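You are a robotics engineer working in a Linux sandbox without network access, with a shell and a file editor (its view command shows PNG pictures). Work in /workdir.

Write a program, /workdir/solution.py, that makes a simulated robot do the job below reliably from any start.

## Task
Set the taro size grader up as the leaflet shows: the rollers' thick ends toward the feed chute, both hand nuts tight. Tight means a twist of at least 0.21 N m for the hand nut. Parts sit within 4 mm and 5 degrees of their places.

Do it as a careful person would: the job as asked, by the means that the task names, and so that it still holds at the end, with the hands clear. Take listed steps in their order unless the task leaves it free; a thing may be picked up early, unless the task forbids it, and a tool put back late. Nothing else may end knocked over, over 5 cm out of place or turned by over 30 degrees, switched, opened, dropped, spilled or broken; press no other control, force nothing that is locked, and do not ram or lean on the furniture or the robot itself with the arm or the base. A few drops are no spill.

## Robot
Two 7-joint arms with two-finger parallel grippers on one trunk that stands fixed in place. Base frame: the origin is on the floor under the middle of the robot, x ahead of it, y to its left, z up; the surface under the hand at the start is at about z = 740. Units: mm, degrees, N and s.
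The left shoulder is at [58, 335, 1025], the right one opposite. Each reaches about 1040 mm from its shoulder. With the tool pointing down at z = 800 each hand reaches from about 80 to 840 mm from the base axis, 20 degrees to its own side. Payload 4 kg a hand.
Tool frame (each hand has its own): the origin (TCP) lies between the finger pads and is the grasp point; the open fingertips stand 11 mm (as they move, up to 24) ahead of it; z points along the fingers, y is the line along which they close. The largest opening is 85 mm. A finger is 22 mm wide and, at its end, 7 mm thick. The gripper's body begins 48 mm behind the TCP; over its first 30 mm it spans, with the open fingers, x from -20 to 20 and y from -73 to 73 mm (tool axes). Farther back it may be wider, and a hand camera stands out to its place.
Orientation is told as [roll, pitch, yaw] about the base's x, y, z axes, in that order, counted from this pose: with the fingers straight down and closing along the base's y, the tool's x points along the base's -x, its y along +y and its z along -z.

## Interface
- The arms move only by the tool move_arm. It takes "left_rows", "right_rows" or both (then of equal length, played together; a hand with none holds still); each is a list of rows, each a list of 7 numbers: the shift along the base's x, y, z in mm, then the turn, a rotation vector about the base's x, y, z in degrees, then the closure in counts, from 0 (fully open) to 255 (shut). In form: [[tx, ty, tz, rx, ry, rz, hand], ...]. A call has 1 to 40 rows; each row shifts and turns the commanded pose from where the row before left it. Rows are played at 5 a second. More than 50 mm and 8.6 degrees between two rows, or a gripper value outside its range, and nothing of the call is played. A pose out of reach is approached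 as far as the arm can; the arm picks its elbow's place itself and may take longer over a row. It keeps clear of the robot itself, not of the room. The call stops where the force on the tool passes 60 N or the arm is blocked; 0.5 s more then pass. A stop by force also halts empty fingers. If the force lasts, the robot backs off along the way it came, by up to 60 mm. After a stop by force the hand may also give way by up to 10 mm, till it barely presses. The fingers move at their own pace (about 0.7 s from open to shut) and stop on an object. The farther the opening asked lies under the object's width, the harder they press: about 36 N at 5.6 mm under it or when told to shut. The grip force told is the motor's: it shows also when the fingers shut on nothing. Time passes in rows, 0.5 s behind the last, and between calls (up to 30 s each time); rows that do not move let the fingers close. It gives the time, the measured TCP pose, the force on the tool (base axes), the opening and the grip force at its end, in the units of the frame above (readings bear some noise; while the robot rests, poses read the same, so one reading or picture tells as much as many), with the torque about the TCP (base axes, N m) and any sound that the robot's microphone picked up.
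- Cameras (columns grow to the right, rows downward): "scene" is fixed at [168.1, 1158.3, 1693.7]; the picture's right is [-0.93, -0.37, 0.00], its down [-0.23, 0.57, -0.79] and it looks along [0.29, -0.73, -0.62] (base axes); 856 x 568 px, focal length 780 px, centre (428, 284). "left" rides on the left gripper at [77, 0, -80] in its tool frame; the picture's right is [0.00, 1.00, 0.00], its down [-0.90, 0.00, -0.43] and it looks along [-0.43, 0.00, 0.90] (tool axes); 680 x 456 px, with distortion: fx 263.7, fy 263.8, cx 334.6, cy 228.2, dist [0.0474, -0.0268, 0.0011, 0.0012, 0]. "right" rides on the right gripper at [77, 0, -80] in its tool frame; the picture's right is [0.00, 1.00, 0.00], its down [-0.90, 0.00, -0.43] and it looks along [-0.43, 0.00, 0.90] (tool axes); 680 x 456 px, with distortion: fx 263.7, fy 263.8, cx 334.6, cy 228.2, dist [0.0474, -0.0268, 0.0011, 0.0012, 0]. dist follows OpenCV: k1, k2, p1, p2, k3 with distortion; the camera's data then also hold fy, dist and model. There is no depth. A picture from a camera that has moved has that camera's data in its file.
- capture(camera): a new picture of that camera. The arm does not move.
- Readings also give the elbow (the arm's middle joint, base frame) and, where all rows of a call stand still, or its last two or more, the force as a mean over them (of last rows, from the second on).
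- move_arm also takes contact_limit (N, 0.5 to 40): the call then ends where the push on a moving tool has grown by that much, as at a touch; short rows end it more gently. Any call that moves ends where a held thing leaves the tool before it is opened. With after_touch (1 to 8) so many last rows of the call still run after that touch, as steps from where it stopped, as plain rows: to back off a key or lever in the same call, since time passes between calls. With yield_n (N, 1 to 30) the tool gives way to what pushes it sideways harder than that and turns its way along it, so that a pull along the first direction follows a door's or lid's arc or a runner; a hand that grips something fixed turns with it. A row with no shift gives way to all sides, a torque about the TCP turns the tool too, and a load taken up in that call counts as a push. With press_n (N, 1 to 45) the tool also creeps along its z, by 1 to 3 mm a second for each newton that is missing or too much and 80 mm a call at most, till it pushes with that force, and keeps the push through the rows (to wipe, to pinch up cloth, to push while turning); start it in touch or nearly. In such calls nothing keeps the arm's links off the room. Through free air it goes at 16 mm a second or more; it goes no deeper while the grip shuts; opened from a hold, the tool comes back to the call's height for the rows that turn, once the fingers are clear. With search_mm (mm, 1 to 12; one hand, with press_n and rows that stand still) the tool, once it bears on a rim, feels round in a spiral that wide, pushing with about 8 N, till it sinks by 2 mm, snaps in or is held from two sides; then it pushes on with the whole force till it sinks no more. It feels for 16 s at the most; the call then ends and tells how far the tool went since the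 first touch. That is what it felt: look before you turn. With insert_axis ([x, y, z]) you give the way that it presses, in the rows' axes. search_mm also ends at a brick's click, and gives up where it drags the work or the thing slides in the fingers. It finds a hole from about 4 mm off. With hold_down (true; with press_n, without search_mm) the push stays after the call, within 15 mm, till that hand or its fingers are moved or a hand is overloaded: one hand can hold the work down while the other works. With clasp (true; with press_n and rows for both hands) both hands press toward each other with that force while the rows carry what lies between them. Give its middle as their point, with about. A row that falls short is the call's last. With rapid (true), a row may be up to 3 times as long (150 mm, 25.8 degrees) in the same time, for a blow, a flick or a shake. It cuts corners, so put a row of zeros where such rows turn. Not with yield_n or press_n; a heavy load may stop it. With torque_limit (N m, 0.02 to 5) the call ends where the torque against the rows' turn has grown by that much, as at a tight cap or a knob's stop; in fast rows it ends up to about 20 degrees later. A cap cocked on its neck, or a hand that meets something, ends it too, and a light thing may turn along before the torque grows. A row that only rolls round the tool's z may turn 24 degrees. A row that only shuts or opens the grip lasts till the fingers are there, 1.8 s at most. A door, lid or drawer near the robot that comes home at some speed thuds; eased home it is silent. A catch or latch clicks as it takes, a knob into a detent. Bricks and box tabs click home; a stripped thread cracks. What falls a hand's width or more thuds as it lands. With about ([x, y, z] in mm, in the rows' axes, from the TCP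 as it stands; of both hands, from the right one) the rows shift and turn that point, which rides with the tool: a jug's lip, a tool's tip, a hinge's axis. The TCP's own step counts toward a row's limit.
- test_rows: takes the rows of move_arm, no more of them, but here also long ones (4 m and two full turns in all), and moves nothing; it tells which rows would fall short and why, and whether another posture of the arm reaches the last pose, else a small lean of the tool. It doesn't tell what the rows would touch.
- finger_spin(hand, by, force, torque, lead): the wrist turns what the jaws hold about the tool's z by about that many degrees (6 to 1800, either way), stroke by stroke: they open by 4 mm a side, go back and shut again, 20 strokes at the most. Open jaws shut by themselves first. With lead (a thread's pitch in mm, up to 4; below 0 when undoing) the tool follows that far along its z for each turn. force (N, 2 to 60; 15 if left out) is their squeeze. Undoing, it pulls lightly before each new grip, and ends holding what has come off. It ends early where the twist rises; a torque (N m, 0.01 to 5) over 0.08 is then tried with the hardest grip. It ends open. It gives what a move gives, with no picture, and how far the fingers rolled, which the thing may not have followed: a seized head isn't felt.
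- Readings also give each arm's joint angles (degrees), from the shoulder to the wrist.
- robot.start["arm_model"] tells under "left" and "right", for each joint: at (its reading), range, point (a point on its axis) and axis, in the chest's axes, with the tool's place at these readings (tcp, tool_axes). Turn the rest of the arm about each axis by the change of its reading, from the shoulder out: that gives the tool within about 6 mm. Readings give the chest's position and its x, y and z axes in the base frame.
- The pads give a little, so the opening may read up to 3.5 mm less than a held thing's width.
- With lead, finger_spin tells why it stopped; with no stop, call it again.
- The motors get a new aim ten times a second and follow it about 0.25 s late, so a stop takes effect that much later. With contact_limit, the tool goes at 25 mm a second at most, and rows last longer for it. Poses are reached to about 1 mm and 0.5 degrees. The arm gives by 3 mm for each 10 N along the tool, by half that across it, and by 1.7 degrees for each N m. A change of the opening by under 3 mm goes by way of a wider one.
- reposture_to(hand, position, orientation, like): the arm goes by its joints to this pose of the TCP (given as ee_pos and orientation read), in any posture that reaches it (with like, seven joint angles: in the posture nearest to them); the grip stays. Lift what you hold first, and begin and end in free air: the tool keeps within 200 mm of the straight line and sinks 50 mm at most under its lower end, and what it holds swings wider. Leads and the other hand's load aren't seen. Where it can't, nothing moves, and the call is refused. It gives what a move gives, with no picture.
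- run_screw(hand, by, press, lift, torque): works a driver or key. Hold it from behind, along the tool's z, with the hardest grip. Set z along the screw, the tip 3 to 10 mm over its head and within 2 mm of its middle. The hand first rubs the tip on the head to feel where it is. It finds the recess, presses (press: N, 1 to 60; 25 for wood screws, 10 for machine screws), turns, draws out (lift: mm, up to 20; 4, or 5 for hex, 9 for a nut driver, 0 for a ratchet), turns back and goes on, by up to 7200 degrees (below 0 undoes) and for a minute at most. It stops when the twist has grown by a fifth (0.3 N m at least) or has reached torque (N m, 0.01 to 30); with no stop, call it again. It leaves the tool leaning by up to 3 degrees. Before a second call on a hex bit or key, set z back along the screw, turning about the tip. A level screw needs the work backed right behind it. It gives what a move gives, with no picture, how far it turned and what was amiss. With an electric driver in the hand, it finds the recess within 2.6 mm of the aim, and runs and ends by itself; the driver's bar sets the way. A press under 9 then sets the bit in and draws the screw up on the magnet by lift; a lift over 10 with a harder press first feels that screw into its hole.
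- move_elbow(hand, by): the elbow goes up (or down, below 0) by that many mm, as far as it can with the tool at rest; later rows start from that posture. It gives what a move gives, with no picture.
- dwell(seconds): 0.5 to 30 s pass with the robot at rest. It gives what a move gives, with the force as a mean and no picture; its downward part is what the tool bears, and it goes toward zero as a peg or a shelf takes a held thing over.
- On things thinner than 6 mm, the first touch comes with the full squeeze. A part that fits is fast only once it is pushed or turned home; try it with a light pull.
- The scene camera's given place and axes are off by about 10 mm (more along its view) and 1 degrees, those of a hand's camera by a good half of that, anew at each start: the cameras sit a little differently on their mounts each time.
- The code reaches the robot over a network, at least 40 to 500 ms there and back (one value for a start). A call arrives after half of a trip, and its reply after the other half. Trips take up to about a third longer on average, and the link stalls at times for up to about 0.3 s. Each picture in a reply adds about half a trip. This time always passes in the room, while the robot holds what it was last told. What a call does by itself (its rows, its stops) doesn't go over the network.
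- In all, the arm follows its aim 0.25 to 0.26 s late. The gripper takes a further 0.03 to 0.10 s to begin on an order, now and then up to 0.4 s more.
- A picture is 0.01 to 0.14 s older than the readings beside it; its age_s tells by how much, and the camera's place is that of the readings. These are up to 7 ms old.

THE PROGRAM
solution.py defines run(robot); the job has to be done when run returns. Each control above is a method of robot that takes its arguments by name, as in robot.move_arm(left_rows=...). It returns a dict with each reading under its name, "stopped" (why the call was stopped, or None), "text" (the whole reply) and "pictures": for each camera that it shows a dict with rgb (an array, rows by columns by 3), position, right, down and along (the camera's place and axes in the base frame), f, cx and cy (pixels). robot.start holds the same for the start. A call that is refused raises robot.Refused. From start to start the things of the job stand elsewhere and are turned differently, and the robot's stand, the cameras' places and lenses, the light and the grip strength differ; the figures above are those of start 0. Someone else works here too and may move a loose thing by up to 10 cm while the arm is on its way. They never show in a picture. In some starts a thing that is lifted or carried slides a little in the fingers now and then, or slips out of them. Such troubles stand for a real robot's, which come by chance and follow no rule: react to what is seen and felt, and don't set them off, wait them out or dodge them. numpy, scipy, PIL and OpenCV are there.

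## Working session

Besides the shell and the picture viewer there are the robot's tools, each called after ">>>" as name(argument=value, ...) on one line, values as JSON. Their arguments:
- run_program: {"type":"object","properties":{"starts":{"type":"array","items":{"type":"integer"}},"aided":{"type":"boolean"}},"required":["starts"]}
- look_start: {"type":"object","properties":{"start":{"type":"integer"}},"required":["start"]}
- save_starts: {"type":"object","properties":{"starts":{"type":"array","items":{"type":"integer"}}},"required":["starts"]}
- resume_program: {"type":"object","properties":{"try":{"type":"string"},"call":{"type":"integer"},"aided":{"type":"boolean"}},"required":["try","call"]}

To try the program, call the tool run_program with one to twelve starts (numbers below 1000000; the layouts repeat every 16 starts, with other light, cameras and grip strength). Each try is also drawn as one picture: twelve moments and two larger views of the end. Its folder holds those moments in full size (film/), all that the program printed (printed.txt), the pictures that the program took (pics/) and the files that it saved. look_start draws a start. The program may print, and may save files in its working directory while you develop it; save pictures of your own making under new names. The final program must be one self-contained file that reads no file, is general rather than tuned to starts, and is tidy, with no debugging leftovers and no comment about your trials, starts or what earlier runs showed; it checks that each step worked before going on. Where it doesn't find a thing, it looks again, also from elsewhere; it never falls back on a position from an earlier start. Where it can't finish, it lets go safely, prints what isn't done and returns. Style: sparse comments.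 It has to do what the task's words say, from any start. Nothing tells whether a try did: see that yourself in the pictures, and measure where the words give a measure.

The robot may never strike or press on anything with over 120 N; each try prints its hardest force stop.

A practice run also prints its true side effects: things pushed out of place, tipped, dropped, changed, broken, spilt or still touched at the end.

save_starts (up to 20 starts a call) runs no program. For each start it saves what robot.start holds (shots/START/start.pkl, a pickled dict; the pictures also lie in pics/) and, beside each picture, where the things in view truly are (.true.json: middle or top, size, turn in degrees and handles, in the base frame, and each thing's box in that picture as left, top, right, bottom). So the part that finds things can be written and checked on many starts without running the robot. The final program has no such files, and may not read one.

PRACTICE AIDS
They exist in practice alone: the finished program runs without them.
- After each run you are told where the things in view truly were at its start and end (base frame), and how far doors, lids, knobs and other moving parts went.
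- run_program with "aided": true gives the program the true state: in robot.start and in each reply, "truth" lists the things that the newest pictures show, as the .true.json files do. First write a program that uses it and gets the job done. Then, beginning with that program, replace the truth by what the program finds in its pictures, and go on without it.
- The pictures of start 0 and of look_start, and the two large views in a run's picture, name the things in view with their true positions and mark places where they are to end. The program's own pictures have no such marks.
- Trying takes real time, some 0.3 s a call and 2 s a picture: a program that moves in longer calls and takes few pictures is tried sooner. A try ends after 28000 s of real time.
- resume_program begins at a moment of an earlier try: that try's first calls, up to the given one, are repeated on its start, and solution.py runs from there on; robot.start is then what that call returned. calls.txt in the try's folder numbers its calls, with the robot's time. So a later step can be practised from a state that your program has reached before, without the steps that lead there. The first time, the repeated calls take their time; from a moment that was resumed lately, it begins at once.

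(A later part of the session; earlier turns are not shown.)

```bash
cd /workdir && ls -la . src dev && wc -l src/*.py solution.py
```

```text
.:
total 116
drwxr-xr-x  9 agent agent  4096 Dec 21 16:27 .
drwxr-xr-x 22 root  root   4096 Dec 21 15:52 ..
drwxr-xr-x  2 agent agent  4096 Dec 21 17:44 __pycache__
drwxr-xr-x  2 agent agent  4096 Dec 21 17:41 dev
drwxr-xr-x  2 agent agent  4096 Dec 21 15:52 pics
drwxr-xr-x 25 agent agent  4096 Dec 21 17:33 runs
drwxr-xr-x 19 agent agent  4096 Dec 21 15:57 shots
-rw-r--r--  1 agent agent 75746 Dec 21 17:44 solution.py
drwxr-xr-x  2 agent agent  4096 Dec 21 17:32 src
drwxr-xr-x  3 agent agent  4096 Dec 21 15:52 start0
-rw-r--r--  1 agent agent   671 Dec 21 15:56 tools_list.py

dev:
total 80
drwxr-xr-x 2 agent agent 4096 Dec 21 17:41 .
drwxr-xr-x 9 agent agent 4096 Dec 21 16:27 ..
-rw-r--r-- 1 agent agent 2901 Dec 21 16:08 ba.py
-rw-r--r-- 1 agent agent 1696 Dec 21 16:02 base.py
-rwxr-xr-x 1 agent agent  170 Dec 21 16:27 build.sh
-rw-r--r-- 1 agent agent 5857 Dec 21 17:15 lib.py
-rw-r--r-- 1 agent agent 2022 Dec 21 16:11 meas.py
-rw-r--r-- 1 agent agent  712 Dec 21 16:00 mont.py
-rw-r--r-- 1 agent agent 1461 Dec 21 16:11 panel.py
-rw-r--r-- 1 agent agent  794 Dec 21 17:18 pmeas.py
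-rw-r--r-- 1 agent agent 1734 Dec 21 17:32 rec.py
-rw-r--r-- 1 agent agent  159 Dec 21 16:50 run1.py
-rw-r--r-- 1 agent agent 1285 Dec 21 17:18 tmeas.py
-rw-r--r-- 1 agent agent 2139 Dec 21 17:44 tplan.py
-rwxr-xr-x 1 agent agent  259 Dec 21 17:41 tr.sh
-rw-r--r-- 1 agent agent  329 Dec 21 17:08 v.py
-rw-r--r-- 1 agent agent 2483 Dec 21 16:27 x1.py
-rw-r--r-- 1 agent agent 1313 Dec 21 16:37 x2.py
-rw-r--r-- 1 agent agent 1583 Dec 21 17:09 x3.py

src:
total 96
drwxr-xr-x 2 agent agent  4096 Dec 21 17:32 .
drwxr-xr-x 9 agent agent  4096 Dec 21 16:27 ..
-rw-r--r-- 1 agent agent  6650 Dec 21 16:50 a_geometry.py
-rw-r--r-- 1 agent agent  5223 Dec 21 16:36 b_models.py
-rw-r--r-- 1 agent agent 12616 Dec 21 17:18 c_vision.py
-rw-r--r-- 1 agent agent  7924 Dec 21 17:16 d_search.py
-rw-r--r-- 1 agent agent  9054 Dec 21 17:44 e_arm.py
-rw-r--r-- 1 agent agent  3627 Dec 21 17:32 f_parts.py
-rw-r--r-- 1 agent agent  5483 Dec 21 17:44 g_scene.py
-rw-r--r-- 1 agent agent 12024 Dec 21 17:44 h_plan.py
-rw-r--r-- 1 agent agent 11237 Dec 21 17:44 i_job.py
   180 src/a_geometry.py
   109 src/b_models.py
   236 src/c_vision.py
   138 src/d_search.py
   179 src/e_arm.py
    67 src/f_parts.py
    96 src/g_scene.py
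   233 src/h_plan.py
   227 src/i_job.py
  1501 solution.py
  2966 total
```

```bash
cd /workdir && cat src/a_geometry.py src/b_models.py src/e_arm.py
```

```text
"""Sets up the taro size grader: cups, rollers, keeper bars, hand nuts, feed chute.

Lengths are in mm and angles in degrees. Poses are 4 x 4 matrices in the base frame.
"""
import itertools
from collections import namedtuple
from functools import lru_cache

import cv2
import numpy as np
from numpy.linalg import inv, norm
from scipy.spatial.transform import Rotation

X, Y, Z = np.eye(3)
HANDS = ("left", "right")
TABLE = 740.0


# ---------------------------------------------------------------- geometry

def twist(v):
    T = np.eye(4)
    T[:3, :3] = Rotation.from_rotvec(v[3:6], degrees=True).as_matrix()
    T[:3, 3] = v[:3]
    return T


def untwist(T):
    return np.r_[T[:3, 3], Rotation.from_matrix(T[:3, :3]).as_rotvec(degrees=True)]


def at(x=0.0, y=0.0, z=0.0, yaw=0.0):
    return twist(np.array([x, y, z, 0, 0, yaw], float))


def turn(axis, angle):
    return twist(np.r_[0, 0, 0, np.asarray(axis, float) * angle])


def moved(T, shift):
    return at(*shift) @ T


def spun(T, axis, angle, centre=None):
    centre = T[:3, 3] if centre is None else centre
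    return at(*centre) @ turn(axis, angle) @ at(*-centre) @ T


def carry(T, points):
    return points @ T[:3, :3].T + T[:3, 3]


def unit(v):
    return v / np.maximum(norm(v, axis=-1, keepdims=True), 1e-9)


def wrap(angle):
    return (angle + 180) % 360 - 180


def heading(v):
    return np.degrees(np.arctan2(v[1], v[0]))


def angle_between(a, b):
    return np.degrees(np.arccos(np.clip(unit(a) @ unit(b), -1, 1)))


def rectangle(x0, x1, y0, y1):
    return np.array([(x0, y0), (x1, y0), (x1, y1), (x0, y1)], float)


def circle(radius, x=0.0, y=0.0, sides=24):
    a = np.linspace(0, 2 * np.pi, sides, endpoint=False)
    return np.c_[np.cos(a), np.sin(a)] * radius * (1 + 3.3 / sides ** 2) + (x, y)


def rounded(half_x, half_y, radius):
    points = []
    for k, (sx, sy) in enumerate([(1, 1), (-1, 1), (-1, -1), (1, -1)]):
        a = np.radians(90 * k + np.array([0, 30, 60, 90]))
        points.append(np.c_[np.cos(a), np.sin(a)] * radius + (sx * (half_x - radius), sy * (half_y - radius)))
    return np.vstack(points)


def level(outline, z):
    return np.c_[outline, np.full(len(outline), float(z))]


def along_line(a, b, spacing):
    count = min(max(1, round(norm(b - a) / spacing)), 100)
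    return a + np.outer((np.arange(count) + 0.5) / count, b - a)


class Prism:
    """A convex solid between two outlines."""

    def __init__(self, outline, z0, z1, pose=np.eye(4), top=None, drawn=True, colour=None):
        low = carry(pose, level(outline, z0))
        high = carry(pose, level(outline if top is None else top, z1))
        self.corners = np.vstack([low, high])
        self.drawn, self.colour = drawn, colour
        sides = unit(np.cross(np.roll(low, -1, 0) - low, high - low))
        self.normals = np.vstack([sides, -pose[:3, 2], pose[:3, 2]])
        self.offsets = (self.normals @ self.corners.T).max(1)
        self.edges = []
        for i in range(len(low)):
            j = (i + 1) % len(low)
            self.edges += [(low[i], low[j], sides[i], self.normals[-2]),
                           (high[i], high[j], sides[i], self.normals[-1]),
                           (low[j], high[j], sides[i], sides[j])]

    def distance(self, points):
        return (points @ self.normals.T - self.offsets).max(-1)

    def hides(self, points, eye):
        start = points @ self.normals.T - self.offsets + 0.15
        end = eye @ self.normals.T - self.offsets + 0.15
        crossing = start / np.where(abs(start - end) < 1e-9, 1e-9, start - end)
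        enter = np.where(start > 0, np.where(end < 0, crossing, 2), 0).max(1)
        leave = np.where((start <= 0) & (end > 0), crossing, 1).min(1)
        return enter < leave


def box(x0, x1, y0, y1, z0, z1, **options):
    return Prism(rectangle(x0, x1, y0, y1), z0, z1, **options)


class Model:
    """Solids and painted outlines, with sample points along their edges.

    A hollow thing is given the shell that the fingers can meet.
    """

    def __init__(self, solids, marks=(), spacing=3.0, shell=None):
        self.solids, self.shell, self.colour_name = solids, shell or solids, solids[0].colour
        self.corners = np.vstack([s.corners for s in solids])
        self.low, self.high = self.corners.min(0), self.corners.max(0)
        self.centre = (self.low + self.high) / 2
        self.radius = norm(self.corners - self.centre, axis=1).max()
        self.frame = np.vstack([along_line(a, b, 5) for s in self.shell for a, b, *_ in s.edges])
        lines = [(*edge, s.colour, False) for s in solids if s.drawn for edge in s.edges]
        for outline, normal, colour in marks:
            for a, b in zip(outline, np.roll(outline, -1, 0)):
                lines.append((a, b, normal, unit(np.cross(b - a, normal)), colour, True))
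        rows = [(point, unit(b - a), first, second, colour or "", painted)
                for a, b, first, second, colour, painted in lines for point in along_line(a, b, spacing)]
        if rows:
            points, along, first, second, colour, painted = map(np.array, zip(*rows))
            smooth = (first * second).sum(1) > 0.8
            filled = sum(np.min([s.distance(points + 0.2 * (i * first + j * second)) for s in solids], axis=0) < 0
                         for i in (-1, 1) for j in (-1, 1))
            keep = painted | smooth | (filled % 2 == 1)
            self.points, self.along, self.first, self.second = (a[keep] for a in (points, along, first, second))
            self.colour, self.painted, self.smooth = colour[keep], painted[keep], smooth[keep]

    def clearance(self, points, enough):
        near = points[((points > self.low - enough) & (points < self.high + enough)).all(1)]
        if not len(near):
            return enough
        return min(enough, *(s.distance(near).min() for s in self.shell))

    def hides(self, points, eye):
        hidden = np.zeros(len(points), bool)
        for solid in self.solids:
            hidden |= solid.hides(points, eye)
        return hidden


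def gap(model, pose, others, enough=25.0):
    """The least distance from a model to others, given as (model, pose); at most enough."""
    for other, other_pose in others:
        relative = inv(other_pose) @ pose
        corners = carry(relative, model.corners)
        if (corners.min(0) < other.high + enough).all() and (corners.max(0) > other.low - enough).all():
            enough = other.clearance(carry(relative, model.frame), max(enough, 0))
            enough = min(enough, model.clearance(carry(inv(relative), other.frame), max(enough, 0)))
            if enough < 0:
                break
    return enough


# ---------------------------------------------------------------- the grader, its parts and the hand

GRADES = ("red", "orange", "yellow", "green")
BAY_PITCH, BAY_FLOOR, LABEL_ROW = 85.0, 5.0, -75.5
PLATE_MIDDLE, PLATE_TOP = 179.0, 125.3
SLOT, SLOT_DEPTH, STUD, STUD_LENGTH = 35.0, 12.0, 70.0, 21.0
TRAY_MIDDLE, TRAY_FLOOR = 248.3, 137.0
SIDEWAYS = turn(Z, 90) @ turn(X, 90)


def bay(grade):
    return (GRADES.index(grade) - 1.5) * BAY_PITCH


def tray_walls(half_x, half_y, wall, z0, z1, **options):
    return [box(-half_x, wall - half_x, -half_y, half_y, z0, z1, **options),
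            box(half_x - wall, half_x, -half_y, half_y, z0, z1, **options),
            box(-half_x, half_x, half_y - wall, half_y, z0, z1, **options),
            box(-half_x, half_x, -half_y, wall - half_y, z0, z1, **options)]


def grader_model():
    """Origin on the table amid the bays; x away from the labels, y toward the chute."""
    floor, top, notch = BAY_FLOOR, PLATE_TOP, PLATE_TOP - SLOT_DEPTH
    solids = [box(-85, 85, -188, 295.3, 0, floor)]
    for side in (-1, 1):
        plate = at(y=side * PLATE_MIDDLE)
        solids += [box(-85, 85, -9, 9, floor, notch, pose=plate),
                   box(-85, -40.8, -9, 9, notch, top, pose=plate),
                   box(-29.2, 29.2, -9, 9, notch, top, pose=plate),
                   box(40.8, 85, -9, 9, notch, top, pose=plate),
                   Prism(circle(3.8, -STUD, sides=12), top, top + STUD_LENGTH, plate),
                   Prism(circle(3.8, STUD, sides=12), top, top + 11, plate),
                   box(-1.4, 1.4, -170, 170, floor, floor + 6.5, pose=at(x=side * 63.3), drawn=False)]
    solids += [box(-62, 62, y - 1.5, y + 1.5, floor, floor + 4.5, drawn=False) for y in (-BAY_PITCH, 0, BAY_PITCH)]
    tray = at(0, TRAY_MIDDLE, TRAY_FLOOR)
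    solids += [box(-47.5, 47.5, -48.4, 48.4, -6, 0, pose=tray), *tray_walls(47.5, 48.4, 2.75, 0, 6.6, pose=tray)]
    solids += [box(-45, 45, y, y + 13, floor, TRAY_FLOOR - 6, drawn=False) for y in (205, 259)]
    labels = [(level(rectangle(-8.5, 8.5, -35, 35) + (LABEL_ROW, bay(g)), floor + 0.3), Z, g) for g in GRADES]
    return Model(solids, labels, spacing=4)


def cup_model(colour):
    body = Prism(rounded(58, 38.4, 5), 0, 56, top=rounded(58.5, 38.5, 5.7), colour=colour)
    shell = [box(-58.5, 58.5, -38.5, 38.5, 0, 3), *tray_walls(58.5, 38.5, 2.5, 0, 56)]
    return Model([body], [(level(rounded(56.2, 36.2, 4), 56), Z, None)], shell=shell)


def roller_model():
    """Origin amid the axis; y toward the thick end."""
    lying = turn(X, -90)
    steps = [Prism(circle(8 + 4 * k), 83.7 * (k - 2), 83.7 * (k - 1), lying, colour="blue") for k in range(4)]
    shell = [Prism(circle(8 + 4 * k, sides=8), 83.7 * (k - 2), 83.7 * (k - 1), lying) for k in range(4)]
    shaft = Prism(circle(5, sides=12), -189.5, 189.5, lying)
    return Model(steps + [shaft], shell=shell + [shaft])


def bar_model():
    holes = [(level(circle(4.9, x, sides=16), 10), Z, None) for x in (-STUD, STUD)]
    return Model([box(-85, 85, -9, 9, 0, 10, colour="black")], holes, spacing=2)


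def nut_model():
    solids = [Prism(circle(15.2), 5, 19, colour="red"), Prism(circle(9, sides=12), 0, 5, drawn=False)]
    return Model(solids, [(level(circle(4.5, sides=16), 19), Z, None)], spacing=2)


def chute_model():
    """Open toward -y."""
    slope = np.array([(-43.2, 0), (40.2, 0), (40.2, 23.7), (-43.2, 9)])
    return Model(tray_walls(42.3, 43.2, 3, 0, 52, colour="grey")[:3]
                 + [Prism(slope, -39.3, 39.3, SIDEWAYS, colour="grey")])


CARD = at(z=3) @ turn(Y, 28)
GRADER = grader_model()
LEAFLET = Model([box(0, 3, -210, 210, 0, 294, pose=CARD), box(0, 192, -210, 210, 0, 2),
                 box(100, 104, -170, 170, 0, 185, drawn=False)], spacing=6)
ROLLER_REST = Model([box(-55, 55, y - 5, y + 5, 0, 33, drawn=False) for y in (-177, 177)]
                    + [box(-12, 12, -177, 177, 0, 9, drawn=False)])
WALL = Model([box(0, 500, -2000, 2000, 0, 1500, drawn=False)])


def fingertip(opening):
    return np.sqrt(57.0 ** 2 - (opening / 2 - 5) ** 2) - 33.0


def fingers(opening):
    """The fingers and their linkage, in the tool's frame."""
    tip, pad = fingertip(opening), opening / 2
    solids = [box(-20, 20, -24, 24, -104, -49, drawn=False)]
    for side in (1, -1):
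        pose = turn(Z, 90 - 90 * side)
        links = np.array([(pad, tip - 39), (0.2 * pad + 4, -90), (70, -75 - 0.6 * pad), (68 + 0.1 * pad, -66),
                          (pad + 33, tip - 49), (pad + 28, tip - 44), (pad + 13, tip - 39)], np.float32)
        solids += [box(-11, 11, pad, pad + 7, tip - 39, tip, pose=pose, drawn=False),
                   box(-8, 8, pad + 7, pad + 13, tip - 39, tip - 7, pose=pose, drawn=False),
                   Prism(cv2.convexHull(links)[:, 0], -16, 16, pose @ SIDEWAYS, drawn=False)]
    return solids


@lru_cache(None)
def hand_model(opening):
    return Model(fingers(opening) + [Prism(circle(39, sides=8), -260, -103, drawn=False),
                                     box(-55, -30, -18, 18, -123, -84, drawn=False),
                                     box(36, 100, -18, 18, -128, -78, drawn=False),
                                     box(35, 77, -47, 47, -170, -140, drawn=False)])


# ---------------------------------------------------------------- the arms

DOWN = turn(Y, 180)
UPPER_ARM, FOREARM, WRIST = 421.0, 314.5, 309.5
LONGEST_SPAN, SHORTEST_SPAN = 718.0, 265.0
HAND_SPACE = Model([box(-80, 120, -100, 100, -WRIST - 70, 35, drawn=False)])
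FOREARM_SPACE = Model([box(-80, 80, -80, 80, -70, FOREARM + 70, drawn=False)])


def pointing(position, yaw, lean=(0.0, 0.0)):
    """A tool pose: fingers down, turned by yaw, then leant by a level rotation vector."""
    return twist(np.r_[position, lean, 0]) @ at(yaw=yaw) @ DOWN


def yaw_and_lean(T):
    lean = unit(np.cross(-Z, T[:3, 2])) * angle_between(-Z, T[:3, 2])
    return heading((turn(lean, -1) @ T @ DOWN)[:3, 0]), lean[:2]


def glide(start, end, extra_yaw=0.0, step=45.0, turn_step=7.5):
    """Poses from after start up to end, along a straight line."""
    (yaw0, lean0), (yaw1, lean1) = yaw_and_lean(start), yaw_and_lean(end)
    shift, swing = end[:3, 3] - start[:3, 3], wrap(yaw1 - yaw0) + extra_yaw
    count = int(max(norm(shift) / step, np.hypot(swing, norm(lean1 - lean0)) / turn_step)) + 1
    return [pointing(start[:3, 3] + s * shift, yaw0 + s * swing, lean0 + s * (lean1 - lean0))
            for s in np.arange(1, count + 1) / count]


def closure_for(opening):
    return float(np.interp(opening, [0, 7.8, 18.5, 35.2, 52.4, 68.4, 85.3], [255, 230, 200, 150, 100, 50, 0]))


Posture = namedtuple("Posture", "elbow wrist span bend roll")


class Arm:
    def __init__(self, robot, hand):
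        self.robot, self.hand, self.neighbour = robot, hand, []
        self.side = 1 if hand == "left" else -1
        start = robot.start
        self.shoulder = np.add(start["chest position"], start["arm_model"][hand]["point"][1])
        self.parking = pointing((290, self.side * 400, 1060), 180, (0, -15))
        self.mount, self.bias, self.closure, self.doubt = np.zeros(7), np.zeros(3), 0.0, 0.0
        self.read(start)
        self.view(start)

    def read(self, reply, aim=None, length=0.0):
        """Takes in the readings, and weighs them against the aim: a long move lands less exactly than a short one."""
        value = lambda name: np.array(reply[f"{self.hand}_{name}"], float)
        self.pose = at(*value("ee_pos") + self.bias)
        self.pose[:3, :3] = Rotation.from_euler("xyz", value("orientation"), degrees=True).as_matrix() @ DOWN[:3, :3]
        self.opening, self.force, self.elbow = float(value("grip_width")), value("ft_force"), value("elbow")
        self.roll = 180 - self.side * value("joint angles")[6]
        miss = None if aim is None else untwist(inv(self.pose) @ aim)
        if miss is None or norm(miss) > 4 + 0.03 * length:
            self.aim, self.doubt = self.pose, 0.6
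        elif length > 0:
            scatter, self.doubt = (0.35 + 0.012 * length) ** 2, self.doubt + 0.03 + (0.001 * length) ** 2
            kept = scatter / (scatter + self.doubt)
            self.aim, self.doubt = self.pose @ twist(miss * kept), self.doubt * kept
        return reply

    def view(self, reply):
        view = View(reply["pictures"][self.hand], self.mount, self.opening)
        correction = view.tool[:3, 3] - self.pose[:3, 3]
        self.bias, self.pose, self.aim = self.bias + correction, view.tool, moved(self.aim, correction)
        return view

    def look(self):
        return self.view(self.robot.capture(camera=self.hand))

    def posture(self, T):
        """The arm with its elbow up. Roll is 0 where the last joint's range has its gap."""
        wrist = T[:3, 3] - WRIST * T[:3, 2]
        span, line = norm(wrist - self.shoulder), unit(wrist - self.shoulder)
        along = (UPPER_ARM ** 2 - FOREARM ** 2 + span ** 2) / (2 * span)
        elbow = self.shoulder + along * line + unit(Z - line * line[2]) * np.sqrt(max(UPPER_ARM ** 2 - along ** 2, 0))
        back = unit(elbow - wrist) @ T[:3, :3]
        return Posture(elbow, wrist, span, np.degrees(np.arccos(-back[2])), heading(back) % 360)

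    def strain(self, T, lift=0.0):
        """How awkward a pose is, and the way up from it; infinite where it is out of reach."""
        low, high, lean = self.posture(T), self.posture(moved(T, (0, 0, lift))), angle_between(T[:3, 2], -Z)
        span, roll = max(low.span, high.span), max(abs(low.roll - 180), abs(high.roll - 180))
        across = -self.side * T[1, 3]
        if (span > LONGEST_SPAN or low.span < SHORTEST_SPAN or high.bend > 108 or low.bend < 14
                or roll > 152 or lean > 55 or across > 280):
            return np.inf
        return sum(max(excess, 0) ** 2 for excess in (lean / 25, (span - 680) / 25, (roll - 110) / 30, (across - 120) / 100))

    def within_reach(self, T):
        """The pose, leant outward as far as it takes to reach it."""
        for _ in range(50):
            if self.posture(T).span < LONGEST_SPAN + 2:
                break
            T = spun(T, unit(np.cross(T[:3, 3] - self.shoulder, Z)), 1)
        return T

    def rolls(self, poses):
        return np.unwrap([self.roll] + [self.posture(T).roll for T in poses], period=360)[1:]

    def sweep(self, start, end):
        """A glide that turns the way the last joint allows."""
        return glide(start, end, -360 * (self.rolls(glide(start, end))[-1] // 360))

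    def play(self, poses, opening=None, rest=2, **options):
        """Moves through the poses. Returns why it was stopped, or None."""
        if opening is not None:
            self.closure = closure_for(opening)
        poses = [self.aim] + [T for a, b in zip([self.aim, *poses], poses) for T in glide(a, b, 0, 49, 8.4)]
        poses += poses[-1:] * rest
        for k in range(0, len(poses) - 1, 40):
            stretch, rows = poses[k:k + 41], []
            for a, b in zip(stretch, stretch[1:]):
                swing = Rotation.from_matrix(b[:3, :3] @ a[:3, :3].T).as_rotvec(degrees=True)
                rows.append(np.r_[b[:3, 3] - a[:3, 3], swing, self.closure].round(3).tolist())
            reply = self.robot.move_arm(**{f"{self.hand}_rows": rows}, **options)
            length = norm(np.array(rows)[:, :6], axis=1).sum()
            self.read(reply, None if reply["stopped"] or "press_n" in options else stretch[-1], length)
            if reply["stopped"]:
                return reply["stopped"]
            if "out of reach" in reply["text"] and norm(untwist(inv(self.pose) @ stretch[-1])) > 6 + 0.02 * length:
                return "the arm fell short"
        return None

    def feel(self, goal, step=5.0, limit=6.0):
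        """Goes straight to the goal, slowly, and stops at a touch."""
        return self.play(glide(self.aim, goal, step=step, turn_step=1.5), contact_limit=limit)

    def settle(self, goal, tolerance, reach=30.0):
        """Nudges the hand until all within this reach of it is over its place."""
        for _ in range(8):
            miss = untwist(self.pose @ inv(goal) @ at(*goal[:3, 3])) - np.r_[goal[:3, 3], 0, 0, 0]
            if norm(miss[:2]) + reach * np.radians(abs(miss[5])) < tolerance and norm(miss[2:5]) < 1.5:
                break
            stopped = self.play([moved(goal, (0, 0, 0.2 * (norm(self.aim - goal) < 0.15)))], contact_limit=6)
            if stopped:
                return stopped
        return None

    def press(self, force, height, **options):
        """Creeps straight down with a light push, until it meets something or is well below this height."""
        while self.pose[2, 3] > height - 2.5:
            before = self.pose[2, 3]
            rows = int(np.clip(4 + 3.6 * (before - height + 1) / force, 6, 40))
            stopped = self.play([], rest=rows, press_n=force, insert_axis=[0, 0, -1], **options)
            if stopped or before - self.pose[2, 3] < 0.17 * force * (rows - 3):
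                return stopped
        return None

    def body(self):
        """The hand and forearm at the parking place, as obstacles for the other arm."""
        elbow, wrist, *_ = self.posture(self.parking)
        swing = Rotation.align_vectors([elbow - wrist], [Z])[0].as_rotvec(degrees=True)
        return [(HAND_SPACE, self.parking), (FOREARM_SPACE, twist(np.r_[wrist, swing]))]

    def raise_elbow(self):
        for _ in range(3):
            before, top = self.elbow, self.posture(self.pose).elbow
            if norm(before - top) < 55:
                return
            self.read(self.robot.move_elbow(hand=self.hand, by=200), self.aim, 400)
            if norm(self.elbow - before) < 10:
                return

    def travel(self, poses, opening=None, most_turn=90):
        """Plays a long path in stretches, since the elbow swings aside as the hand turns."""
        while poses:
            rolls = self.rolls(poses)
            count = max(2, (np.cumsum(abs(np.diff(rolls, prepend=rolls[0]))) <= most_turn).sum())
            count = len(poses) if len(poses) - count < 2 else count
            stretch, poses = poses[:count], poses[count:]
            stopped = self.play(stretch, opening, rest=0 if poses else 2)
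            if stopped:
                return stopped
            self.raise_elbow()
        return None
```

```bash
cd /workdir && cat src/f_parts.py src/g_scene.py
```

```text
# ---------------------------------------------------------------- how the parts are held and where they belong

Grasp = namedtuple("Grasp", "tool width opening cost")
# alike: turns that leave it looking the same; mistaken: poses easily taken for the right one;
# entry: its height over its seat when it could first touch; play: how exactly it has to be aimed.
Kind = namedtuple("Kind", "name model grasps alike rests mistaken entry play")
TILTS = np.arange(-45, 46, 7.5)
SAME = np.eye(4)
QUARTERS = [turn(Z, a) for a in (0, 90, 180, 270)]


def grasps_at(point, closing, width, inset, cost=0.0, tilts=TILTS, gaps=(10, 5), lowest=-np.inf):
    """Grasps with the point this far behind the fingertips, which close along the given heading."""
    found = []
    for flip, tilt, spare in itertools.product((0, 180), tilts, gaps):
        tool = pointing(point, closing - 90 + flip) @ turn(Y, tilt) @ at(z=inset - fingertip(width))
        tips = carry(tool, np.array([(x, 0, fingertip(width)) for x in (-10, 10)]))
        tool = moved(tool, (0, 0, max(lowest - tips[:, 2].min(), 0)))
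        found.append(Grasp(tool, width, round(width + 2 * spare), cost + (tilt / 60) ** 2))
    return found


def cup_kind(colour):
    grasps = [g for along in (0, -14, 14)
              for g in grasps_at((-57.3, along, 44), 0, 2.5, 12, abs(along) / 30)
              + grasps_at((57.3, along, 44), 0, 2.5, 12, 0.5 + abs(along) / 30)
              + grasps_at((2 * along, -37.3, 44), 90, 2.5, 12, abs(along) / 30)
              + grasps_at((2 * along, 37.3, 44), 90, 2.5, 12, abs(along) / 30)]
    return Kind(f"{colour} cup", cup_model(colour), grasps, QUARTERS[::2], [SAME], QUARTERS[:2], 7, 0.9)


CUPS = [cup_kind(grade) for grade in GRADES]
ROLLER = Kind("roller", roller_model(),
              [g._replace(tool=turn(Y, a) @ g.tool) for g in grasps_at((0, 48, 0), 0, 32, 12, tilts=(0,)) for a in TILTS],
              [turn(Y, a) for a in np.arange(-60, 61, 7.5)], [at(z=30.5)], [SAME, at(y=-20), at(y=20)], 12, 0.6)
BAR = Kind("keeper bar", bar_model(),
           [g for x, cost in ((-STUD, 0), (0, 1), (STUD, 3))
            for g in grasps_at((x, 0, 0), 90, 18, 0, cost, TILTS[2:-2], (8, 5), 2)],
           QUARTERS[::2], [SAME], [SAME, at(x=-18), at(x=18)], STUD_LENGTH, 0.5)
NUT = Kind("hand nut", nut_model(),
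           [g for a in range(0, 180, 30) for g in grasps_at((0, 0, 13), a, 31, 5, 0, TILTS[::2], (8, 5), 2.5)],
           [turn(Z, a) for a in range(0, 360, 15)], [SAME], [SAME], STUD_LENGTH - 10, 0.4)
CHUTE = Kind("feed chute", chute_model(),
             grasps_at((0, 41.7, 42), 90, 3, 10, 0.3, lowest=28)
             + [g for side in (-1, 1) for y in (5, -15) for g in grasps_at((side * 40.8, y, 41), 0, 3, 11, lowest=24)],
             [SAME], [SAME], QUARTERS, 7, 0.8)

# The leaflet's steps: the kind of part, and its place in the grader's frame.
STEPS = [
    [(kind, at(0, bay(grade), BAY_FLOOR + 1)) for kind, grade in zip(CUPS, GRADES)],
    [(ROLLER, at(x, 0, PLATE_TOP - SLOT_DEPTH + 5)) for x in (SLOT, -SLOT)],
    [(BAR, at(0, y, PLATE_TOP)) for y in (PLATE_MIDDLE, -PLATE_MIDDLE)],
    [(NUT, at(-STUD, y, PLATE_TOP + 10)) for y in (PLATE_MIDDLE, -PLATE_MIDDLE)],
    [(CHUTE, at(0, TRAY_MIDDLE, TRAY_FLOOR))],
]


class Part:
    def __init__(self, kind, goal):
        self.kind, self.model, self.goal = kind, kind.model, goal
        self.pose, self.last_seen, self.fitted = None, goal[:3, 3], False

    def shift_to(self, pose):
        """How far a point of it would move, at most."""
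        return norm(carry(self.pose, self.model.corners) - carry(pose, self.model.corners), axis=1).max()


# ---------------------------------------------------------------- what stands where

SURE, FAIR = 0.7, 0.52
AS_BOLTED = np.array([0.5, 0.5, 0.3, 0.01, 0.01, 0.08])
HELD_FAST = np.array([0.25, 0.3, 0.25, 0.3, 0.3, 0.3])
SLID = np.array([6, 0.4, 6, 0.8, 8, 0.8])
SET_DOWN = np.array([5, 5, 3, 3, 3, 5.0])


class Setback(Exception):
    """A step did not work out and has to be planned anew."""


class Scene:
    def __init__(self, graders):
        """Each arm sees the grader at a slightly different place."""
        grader = graders["left"] @ twist(untwist(inv(graders["left"]) @ graders["right"]) / 2)
        self.graders, self.grader, self.limits = graders, grader, None
        self.sights, self.walls, self.rest = [(GRADER, grader)], [], []
        self.steps = [[Part(kind, grader @ goal) for kind, goal in step] for step in STEPS]
        self.parts = [part for step in self.steps for part in step]

    def blockers(self, without=None):
        return self.sights + [(p.model, p.pose) for p in self.parts if p is not without and p.pose is not None]

    def obstacles(self, without=None):
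        return self.blockers(without) + self.rest + self.walls

    def missing(self):
        return [part for part in self.parts if part.pose is None]

    def find_surroundings(self, views):
        leaflet = find_leaflet(best_views(LEAFLET, self.grader @ at(x=130), views, [], 6), self.grader)
        if leaflet is not None:
            self.sights = [(GRADER, self.grader), (LEAFLET, leaflet)]
        self.limits = find_bench(views, self.grader, self.sights)
        self.walls = [(WALL, self.grader @ at(x=self.limits[1, 0])),
                      (WALL, self.grader @ at(y=self.limits[0, 1], yaw=-90))]
        return leaflet is not None

    def rate(self, part, pose, views, spread=ON_TABLE, axes=None):
        """Fits the part near this pose; gives how well it agrees with the pictures, and the pose."""
        blockers = self.blockers(part)
        views = best_views(part.model, pose, views, blockers)
        found = fit(part.model, pose, views, spread, blockers=blockers, axes=axes)
        contrast = colour_contrast(part.model, found.pose, views, blockers)
        trace('  rate', part.kind.name, untwist(found.pose), 'm %.2f w %.2f c %.2f n %d' % (found.match, found.weakest, contrast, found.count), 'delta', untwist(inv(pose) @ found.pose))
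        return (found.match + found.weakest + contrast) / 3 * (found.count > 15), found.pose

    def measure(self, part, guesses, views, spread=ON_TABLE, axes=None, enough=SURE):
        """The part's pose, from the best of the guesses; None if it is not to be seen there."""
        best = (FAIR, None)
        for guess in guesses:
            best = max(best, self.rate(part, guess, views, spread, axes), key=lambda pair: pair[0])
            if best[0] > enough:
                break
        return best[1]

    def seat(self, part, hand, view):
        """The part's place as this hand sees it from close by."""
        found = fit(GRADER, self.graders[hand], [view], AS_BOLTED, (3, 2, 2), self.blockers()[1:], at(*part.goal[:3, 3]))
        trace('   local grader', (found.pose @ inv(self.grader) @ part.goal - part.goal)[:3, 3], 'prior', (self.graders[hand] @ inv(self.grader) @ part.goal - part.goal)[:3, 3], found.match, found.count)
        return (found.pose if found.match > 0.5 else self.graders[hand]) @ inv(self.grader) @ part.goal

    def in_hand(self, part, view, pads):
        """Where a held part is: it can slide between the pads and turn about the line between them."""
        blockers = self.blockers(part)
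        fast = fit(part.model, part.pose, [view], HELD_FAST, (3, 2, 2), blockers, pads)
        trace('  fast', part.kind.name, untwist(inv(part.pose) @ fast.pose), 'm %.2f w %.2f n %d' % fast[1:])
        if fast.match + fast.weakest > 1.3:
            return fast.pose
        guesses = [pads @ turn(Y, angle) @ inv(pads) @ part.pose for angle in (0, 8, -8, 18, -18, 30, -30)]
        slid = max((fit(part.model, guess, [view], SLID, (8, 5, 3, 2, 2), blockers, pads) for guess in guesses),
                   key=lambda f: f.match + f.weakest / 2)
        trace('  slid', part.kind.name, untwist(inv(part.pose) @ slid.pose), 'm %.2f w %.2f n %d' % slid[1:])
        best = slid if slid.match > fast.match + 0.08 else fast
        return best.pose if best.match > 0.5 else None

    def search(self, views):
        """Looks for the parts whose place is not known."""
        for kind in CUPS + [ROLLER, CHUTE, BAR, NUT]:
            for rest in kind.rests:
                missing = [part for part in self.missing() if part.kind is kind]
                if not missing:
                    break
                masks = [view.unhidden(self.blockers()) for view in views]
                for _, guess in footprints(kind.model, rest, views, masks, self.grader, self.limits):
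                    if missing and gap(kind.model, guess, self.blockers(), 0) > -6:
                        pose = self.measure(missing[0], [guess @ slip for slip in kind.mistaken], views, enough=0.85)
                        if pose is not None and gap(kind.model, pose, self.blockers(), 0) > -4:
                            missing.pop(0).pose = pose
        rollers = [part.pose for part in self.parts if part.kind is ROLLER and part.pose is not None]
        if len(rollers) == 2 and not self.rest:
            self.rest = [(ROLLER_REST, at(*sum(rollers)[:2, 3] / 2, TABLE, heading(rollers[0][:, 0])))]
```

```bash
cd /workdir && cat src/h_plan.py
```

```text
# ---------------------------------------------------------------- planning

Move = namedtuple("Move", "arm grasp source target")
ABOVE_LOOSE_THINGS = TABLE + 64
OPEN_AIR = 12.0


def cheapest(options, extra):
    """The option with the least cost, of (cost, option) pairs whose extra cost is dear to work out."""
    best = (np.inf, None)
    for cost, option in sorted(options, key=lambda pair: pair[0]):
        if cost >= best[0]:
            break
        best = min(best, (cost + extra(option), option), key=lambda pair: pair[0])
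    return best


def let_go_opening(grasp):
    return round(grasp.width + 7)


class Hand:
    """A gripper, with the load (model, pose in the tool's frame) that it may hold, among obstacles."""

    def __init__(self, arm, obstacles, opening, load=None):
        self.arm, self.obstacles = arm, obstacles + arm.neighbour
        self.bodies = [(hand_model(round(opening)), SAME)] + ([load] if load else [])

    def bottom(self, T):
        return min(carry(T @ grip, model.corners)[:, 2].min() for model, grip in self.bodies)

    def room(self, T, enough=OPEN_AIR):
        posture = self.arm.posture(T)
        links = np.vstack([along_line(posture.elbow, posture.wrist, 30), along_line(posture.wrist, T[:3, 3], 30)[:3]])
        for model, pose in self.obstacles:
            enough = min(enough, model.clearance(carry(inv(pose), links), 120) - 55)
        for model, grip in self.bodies:
            enough = gap(model, T @ grip, self.obstacles, enough)
        return enough

    def way_out(self, T, direction, least=30):
        """The first pose on a straight line from T that is in the open."""
        for distance in np.arange(least, 240, 10):
            out = self.arm.within_reach(moved(T, direction * distance))
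            if self.bottom(out) > ABOVE_LOOSE_THINGS and self.room(out) >= OPEN_AIR:
                return out
        return None

    def crowding(self, T, out, least):
        """What it costs to go from T to out; infinite with less room than least."""
        room = OPEN_AIR
        for pose in [T] + glide(T, out, step=16)[:-1]:
            room = self.room(pose, room)
            if room < least:
                return np.inf
        return ((OPEN_AIR - room) / 6) ** 2

    def route(self, goal):
        """A path that clears everything, and carries a load no higher than it must."""
        options = [self.path(goal, bow) for bow in ((0, 100, 200) if len(self.bodies) > 1 else (0,))]
        options = list(filter(None, options))
        for bow in (100, 200, 300, -80):
            options = options or list(filter(None, [self.path(goal, bow)]))
        if not options:
            raise Setback("no clear way for the hand")
        return min(options, key=lambda path: sum(self.bottom(T) - TABLE - 30 for T in path))

    def path(self, goal, bow):
        """A glide that swings toward the robot by bow and rises over what is in the way."""
        arm, start = self.arm, self.arm.aim
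        margin = min(self.room(start), self.room(goal)) - 1
        line = [start] + arm.sweep(start, goal)
        share = np.linspace(0, 1, len(line))
        line = [moved(T, -X * bow * np.sin(np.pi * s)) for T, s in zip(line, share)]
        line = [start] + [T for a, b in zip(line, line[1:]) for T in glide(a, b, step=30)]

        def raised(T, z):
            return arm.within_reach(moved(T, (0, 0, z - T[2, 3])))

        def clear(T):
            return arm.posture(T).span > SHORTEST_SPAN - 10 and self.room(T) >= margin

        heights = []
        for k, T in enumerate(line):
            z = T[2, 3] + ABOVE_LOOSE_THINGS - self.bottom(T)
            heights.append(max(z, T[2, 3]) if len(self.bodies) == 1 or k in (0, len(line) - 1) else z)
        heights = np.array(heights)
        while heights.max() < TABLE + 460:
            profile = np.minimum(np.maximum.accumulate(heights), np.maximum.accumulate(heights[::-1])[::-1])
            steps = np.cumsum([0] + [norm((a - b)[:2, 3]) + 4 for a, b in zip(line, line[1:])])
            profile = (profile - 1.5 * abs(steps[:, None] - steps)).max(1)
            poses = [raised(T, z) for T, z in zip(line, profile)]
            blocked = [k for k, T in enumerate(poses) if not clear(T) or not clear(glide(poses[max(k - 1, 0)], T, step=16)[0])]
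            if not blocked:
                path = [T for a, b in zip([start] + poses, poses + [goal]) for T in glide(a, b, step=36)]
                return path if all(clear(T) for T in path) else None
            for k in blocked:
                heights[k] = profile[k] + 15
                while heights[k] < TABLE + 460 and not clear(raised(line[k], heights[k])):
                    heights[k] += 15
                heights[max(k - 1, 0)] = max(heights[max(k - 1, 0)], heights[k] - 20)
        return None


def viewpoint(arm, scene, centre, distance, earlier):
    """A pose from which the hand's camera sees a point, and from another side than in the earlier views."""
    hand, options = Hand(arm, scene.obstacles(), 85), []
    sides = [unit(view.pose()[:3, 3] - centre) for view in earlier]
    for yaw, tilt, extra in itertools.product(range(0, 360, 30), (25, 10, -10), (0, 50)):
        T = arm.within_reach(pointing(centre, yaw) @ turn(Y, -tilt) @ at(-25, 0, -distance - extra))
        eye = (T @ CAMERA_MOUNT)[:3, 3]
        apart = min((angle_between(eye - centre, side) for side in sides), default=45)
        cost = arm.strain(T) / 2 + abs(arm.posture(T).roll - arm.roll) / 120 + extra / 60 + max(45 - apart, 0) / 8
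        options.append((cost, (T, eye)))

    def hindrance(option):
        T, eye = option
        if hand.bottom(T) < ABOVE_LOOSE_THINGS or hand.room(T) < OPEN_AIR:
            return np.inf
        return 5 * any(model.hides(carry(inv(pose), centre[None] + 8 * Z), carry(inv(pose), eye))[0] for model, pose in scene.sights)

    best = cheapest(options, hindrance)[1]
    return best and best[0]


class Planner:
    """Chooses arm and grasp for one part, and a place to change them if no single one will do."""

    def __init__(self, scene, arms, part, obstacles=None):
        self.scene, self.arms, self.part = scene, arms, part
        self.obstacles = scene.obstacles(part) if obstacles is None else obstacles
        self.known = {}

    def crowding(self, arm, grasp, pose, taking):
        opening, tool = grasp.opening if taking else let_go_opening(grasp), pose @ grasp.tool
        key = (arm.hand, opening, taking, (tool.round(1) + 0.0).tobytes())
            self.known[key] = np.inf
            empty = Hand(arm, self.obstacles + [(self.part.model, pose)] * taking, opening)
            shut = Hand(arm, self.obstacles, grasp.width)
            loaded = Hand(arm, self.obstacles, grasp.width, (self.part.model, inv(grasp.tool)))
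            least = 2.5 if taking else 1.5
            if min(empty.bottom(tool), shut.bottom(tool)) > TABLE + 0.8 and empty.room(tool) >= least:
                back, up = empty.way_out(tool, -tool[:3, 2]), loaded.way_out(tool, Z)
                if back is not None and up is not None and arm.strain(up) < np.inf:
                    self.known[key] = (empty.crowding(tool, back, least) + shut.crowding(moved(tool, 4 * Z), up, 1) / 4
                                       + (angle_between(up[:3, 2], tool[:3, 2]) / 2) ** 2)

    def sources(self, arm, grasp):
        """The ways in which the arm can reach the part with this grasp."""
        poses = [self.part.pose @ alike for alike in self.part.kind.alike]
        options = [(arm.strain(pose @ grasp.tool, 50), pose) for pose in poses if (pose @ grasp.tool)[2, 2] < -0.55]
        return [option for option in options if option[0] < np.inf]

    def seatings(self):
        upright = [g for g in self.part.kind.grasps if self.part.kind is not NUT or g.tool[2, 2] < -0.999]
        options = [(grasp.cost + arm.strain(self.part.goal @ grasp.tool, 30), Move(arm, grasp, None, self.part.goal))
                   for arm in self.arms for grasp in upright]
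        return [option for option in options if option[0] < np.inf]

    def direct(self):
        options = [(cost + more, move._replace(source=pose)) for cost, move in self.seatings()
                   for more, pose in self.sources(move.arm, move.grasp)]

        def extra(move):
            cost = self.crowding(move.arm, move.grasp, move.target, False)
            return cost if cost == np.inf else cost + self.crowding(move.arm, move.grasp, move.source, True)

        return cheapest(options, extra)

    def best_few(self, options, taking, count):
        found = []
        for cost, move in sorted(options, key=lambda pair: pair[0]):
            if len(found) >= count and cost > found[count - 1][0]:
                break
            tool = move.source @ move.grasp.tool if taking else move.target @ move.grasp.tool
            if not any(move.arm is other.arm and norm(tool - same) < 0.01 for _, other, same in found):
                cost += self.crowding(move.arm, move.grasp, move.source if taking else move.target, taking)
                if cost < np.inf:
                    found = sorted(found + [(cost, move, tool)], key=lambda entry: entry[0])
        return [entry[:2] for entry in found[:count]]

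    def takings(self, count=5):
        return [pair for arm in self.arms for pair in self.best_few(
            [(grasp.cost + cost, Move(arm, grasp, pose, None)) for grasp in self.part.kind.grasps
             for cost, pose in self.sources(arm, grasp)], True, count)]

    def free_places(self):
        """Bare spots on the bench in front of the robot, the handiest first."""
        scene, model = self.scene, self.part.model
        spots = level(np.mgrid[280:640:35, -420:460:35].reshape(2, -1).T, TABLE)
        local = carry(inv(scene.grader), spots)[:, :2]
        border = model.radius + 30
        spots = spots[((local > scene.limits[0] + border) & (local < scene.limits[1] - border)).all(1)]
        detour = norm(spots - self.part.pose[:3, 3], axis=1) + 1.5 * norm(spots - self.part.goal[:3, 3], axis=1)
        narrow = min(model.high[:2] - model.low[:2]) / 2 + 30
        return [(cost / 400, spot) for cost, spot in sorted(zip(detour, spots.tolist()))
                if min(m.clearance(carry(inv(T), np.array([spot]) + 8 * Z), narrow) for m, T in self.obstacles) >= narrow]

    def place_between(self, firsts, lasts, rest):
        """The best of the first moves to a bare spot from which one of the last grasps can take the part."""
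        def strained(moves, pose):
            return min(((cost + m.arm.strain(pose @ m.grasp.tool, 50), m._replace(target=pose)) for cost, m in moves),
                       key=lambda pair: pair[0], default=(0.0, None))

        def extra(moves):
            first, last = moves
            if gap(self.part.model, first.target, self.obstacles, 30) < 30:
                return np.inf
            return (self.crowding(first.arm, first.grasp, first.target, False)
                    + (self.crowding(last.arm, last.grasp, last.target, True) if last else 0))

        best, tried = (np.inf, None), 0
        for cost, spot in self.free_places():
            options = []
            for pose in (at(*spot, yaw) @ rest for yaw in range(0, 360, 30)):
                first = strained(firsts, pose)
                last = min((strained(lasts, pose @ alike) for alike in self.part.kind.alike[::3]), key=lambda pair: pair[0])
                options.append((cost + first[0] + last[0], (first[1], last[1])))
            found = cheapest([option for option in options if option[0] < best[0]], extra)
            if found[0] < best[0]:
                best = (found[0], found[1][0])
            tried += best[1] is not None
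            if tried > 12:
                break
        return best

    def staged(self):
        firsts, lasts = self.takings(), self.best_few(self.seatings(), False, 8)
        return self.place_between(firsts, lasts, self.part.kind.rests[0]) if firsts and lasts else (np.inf, None)
```

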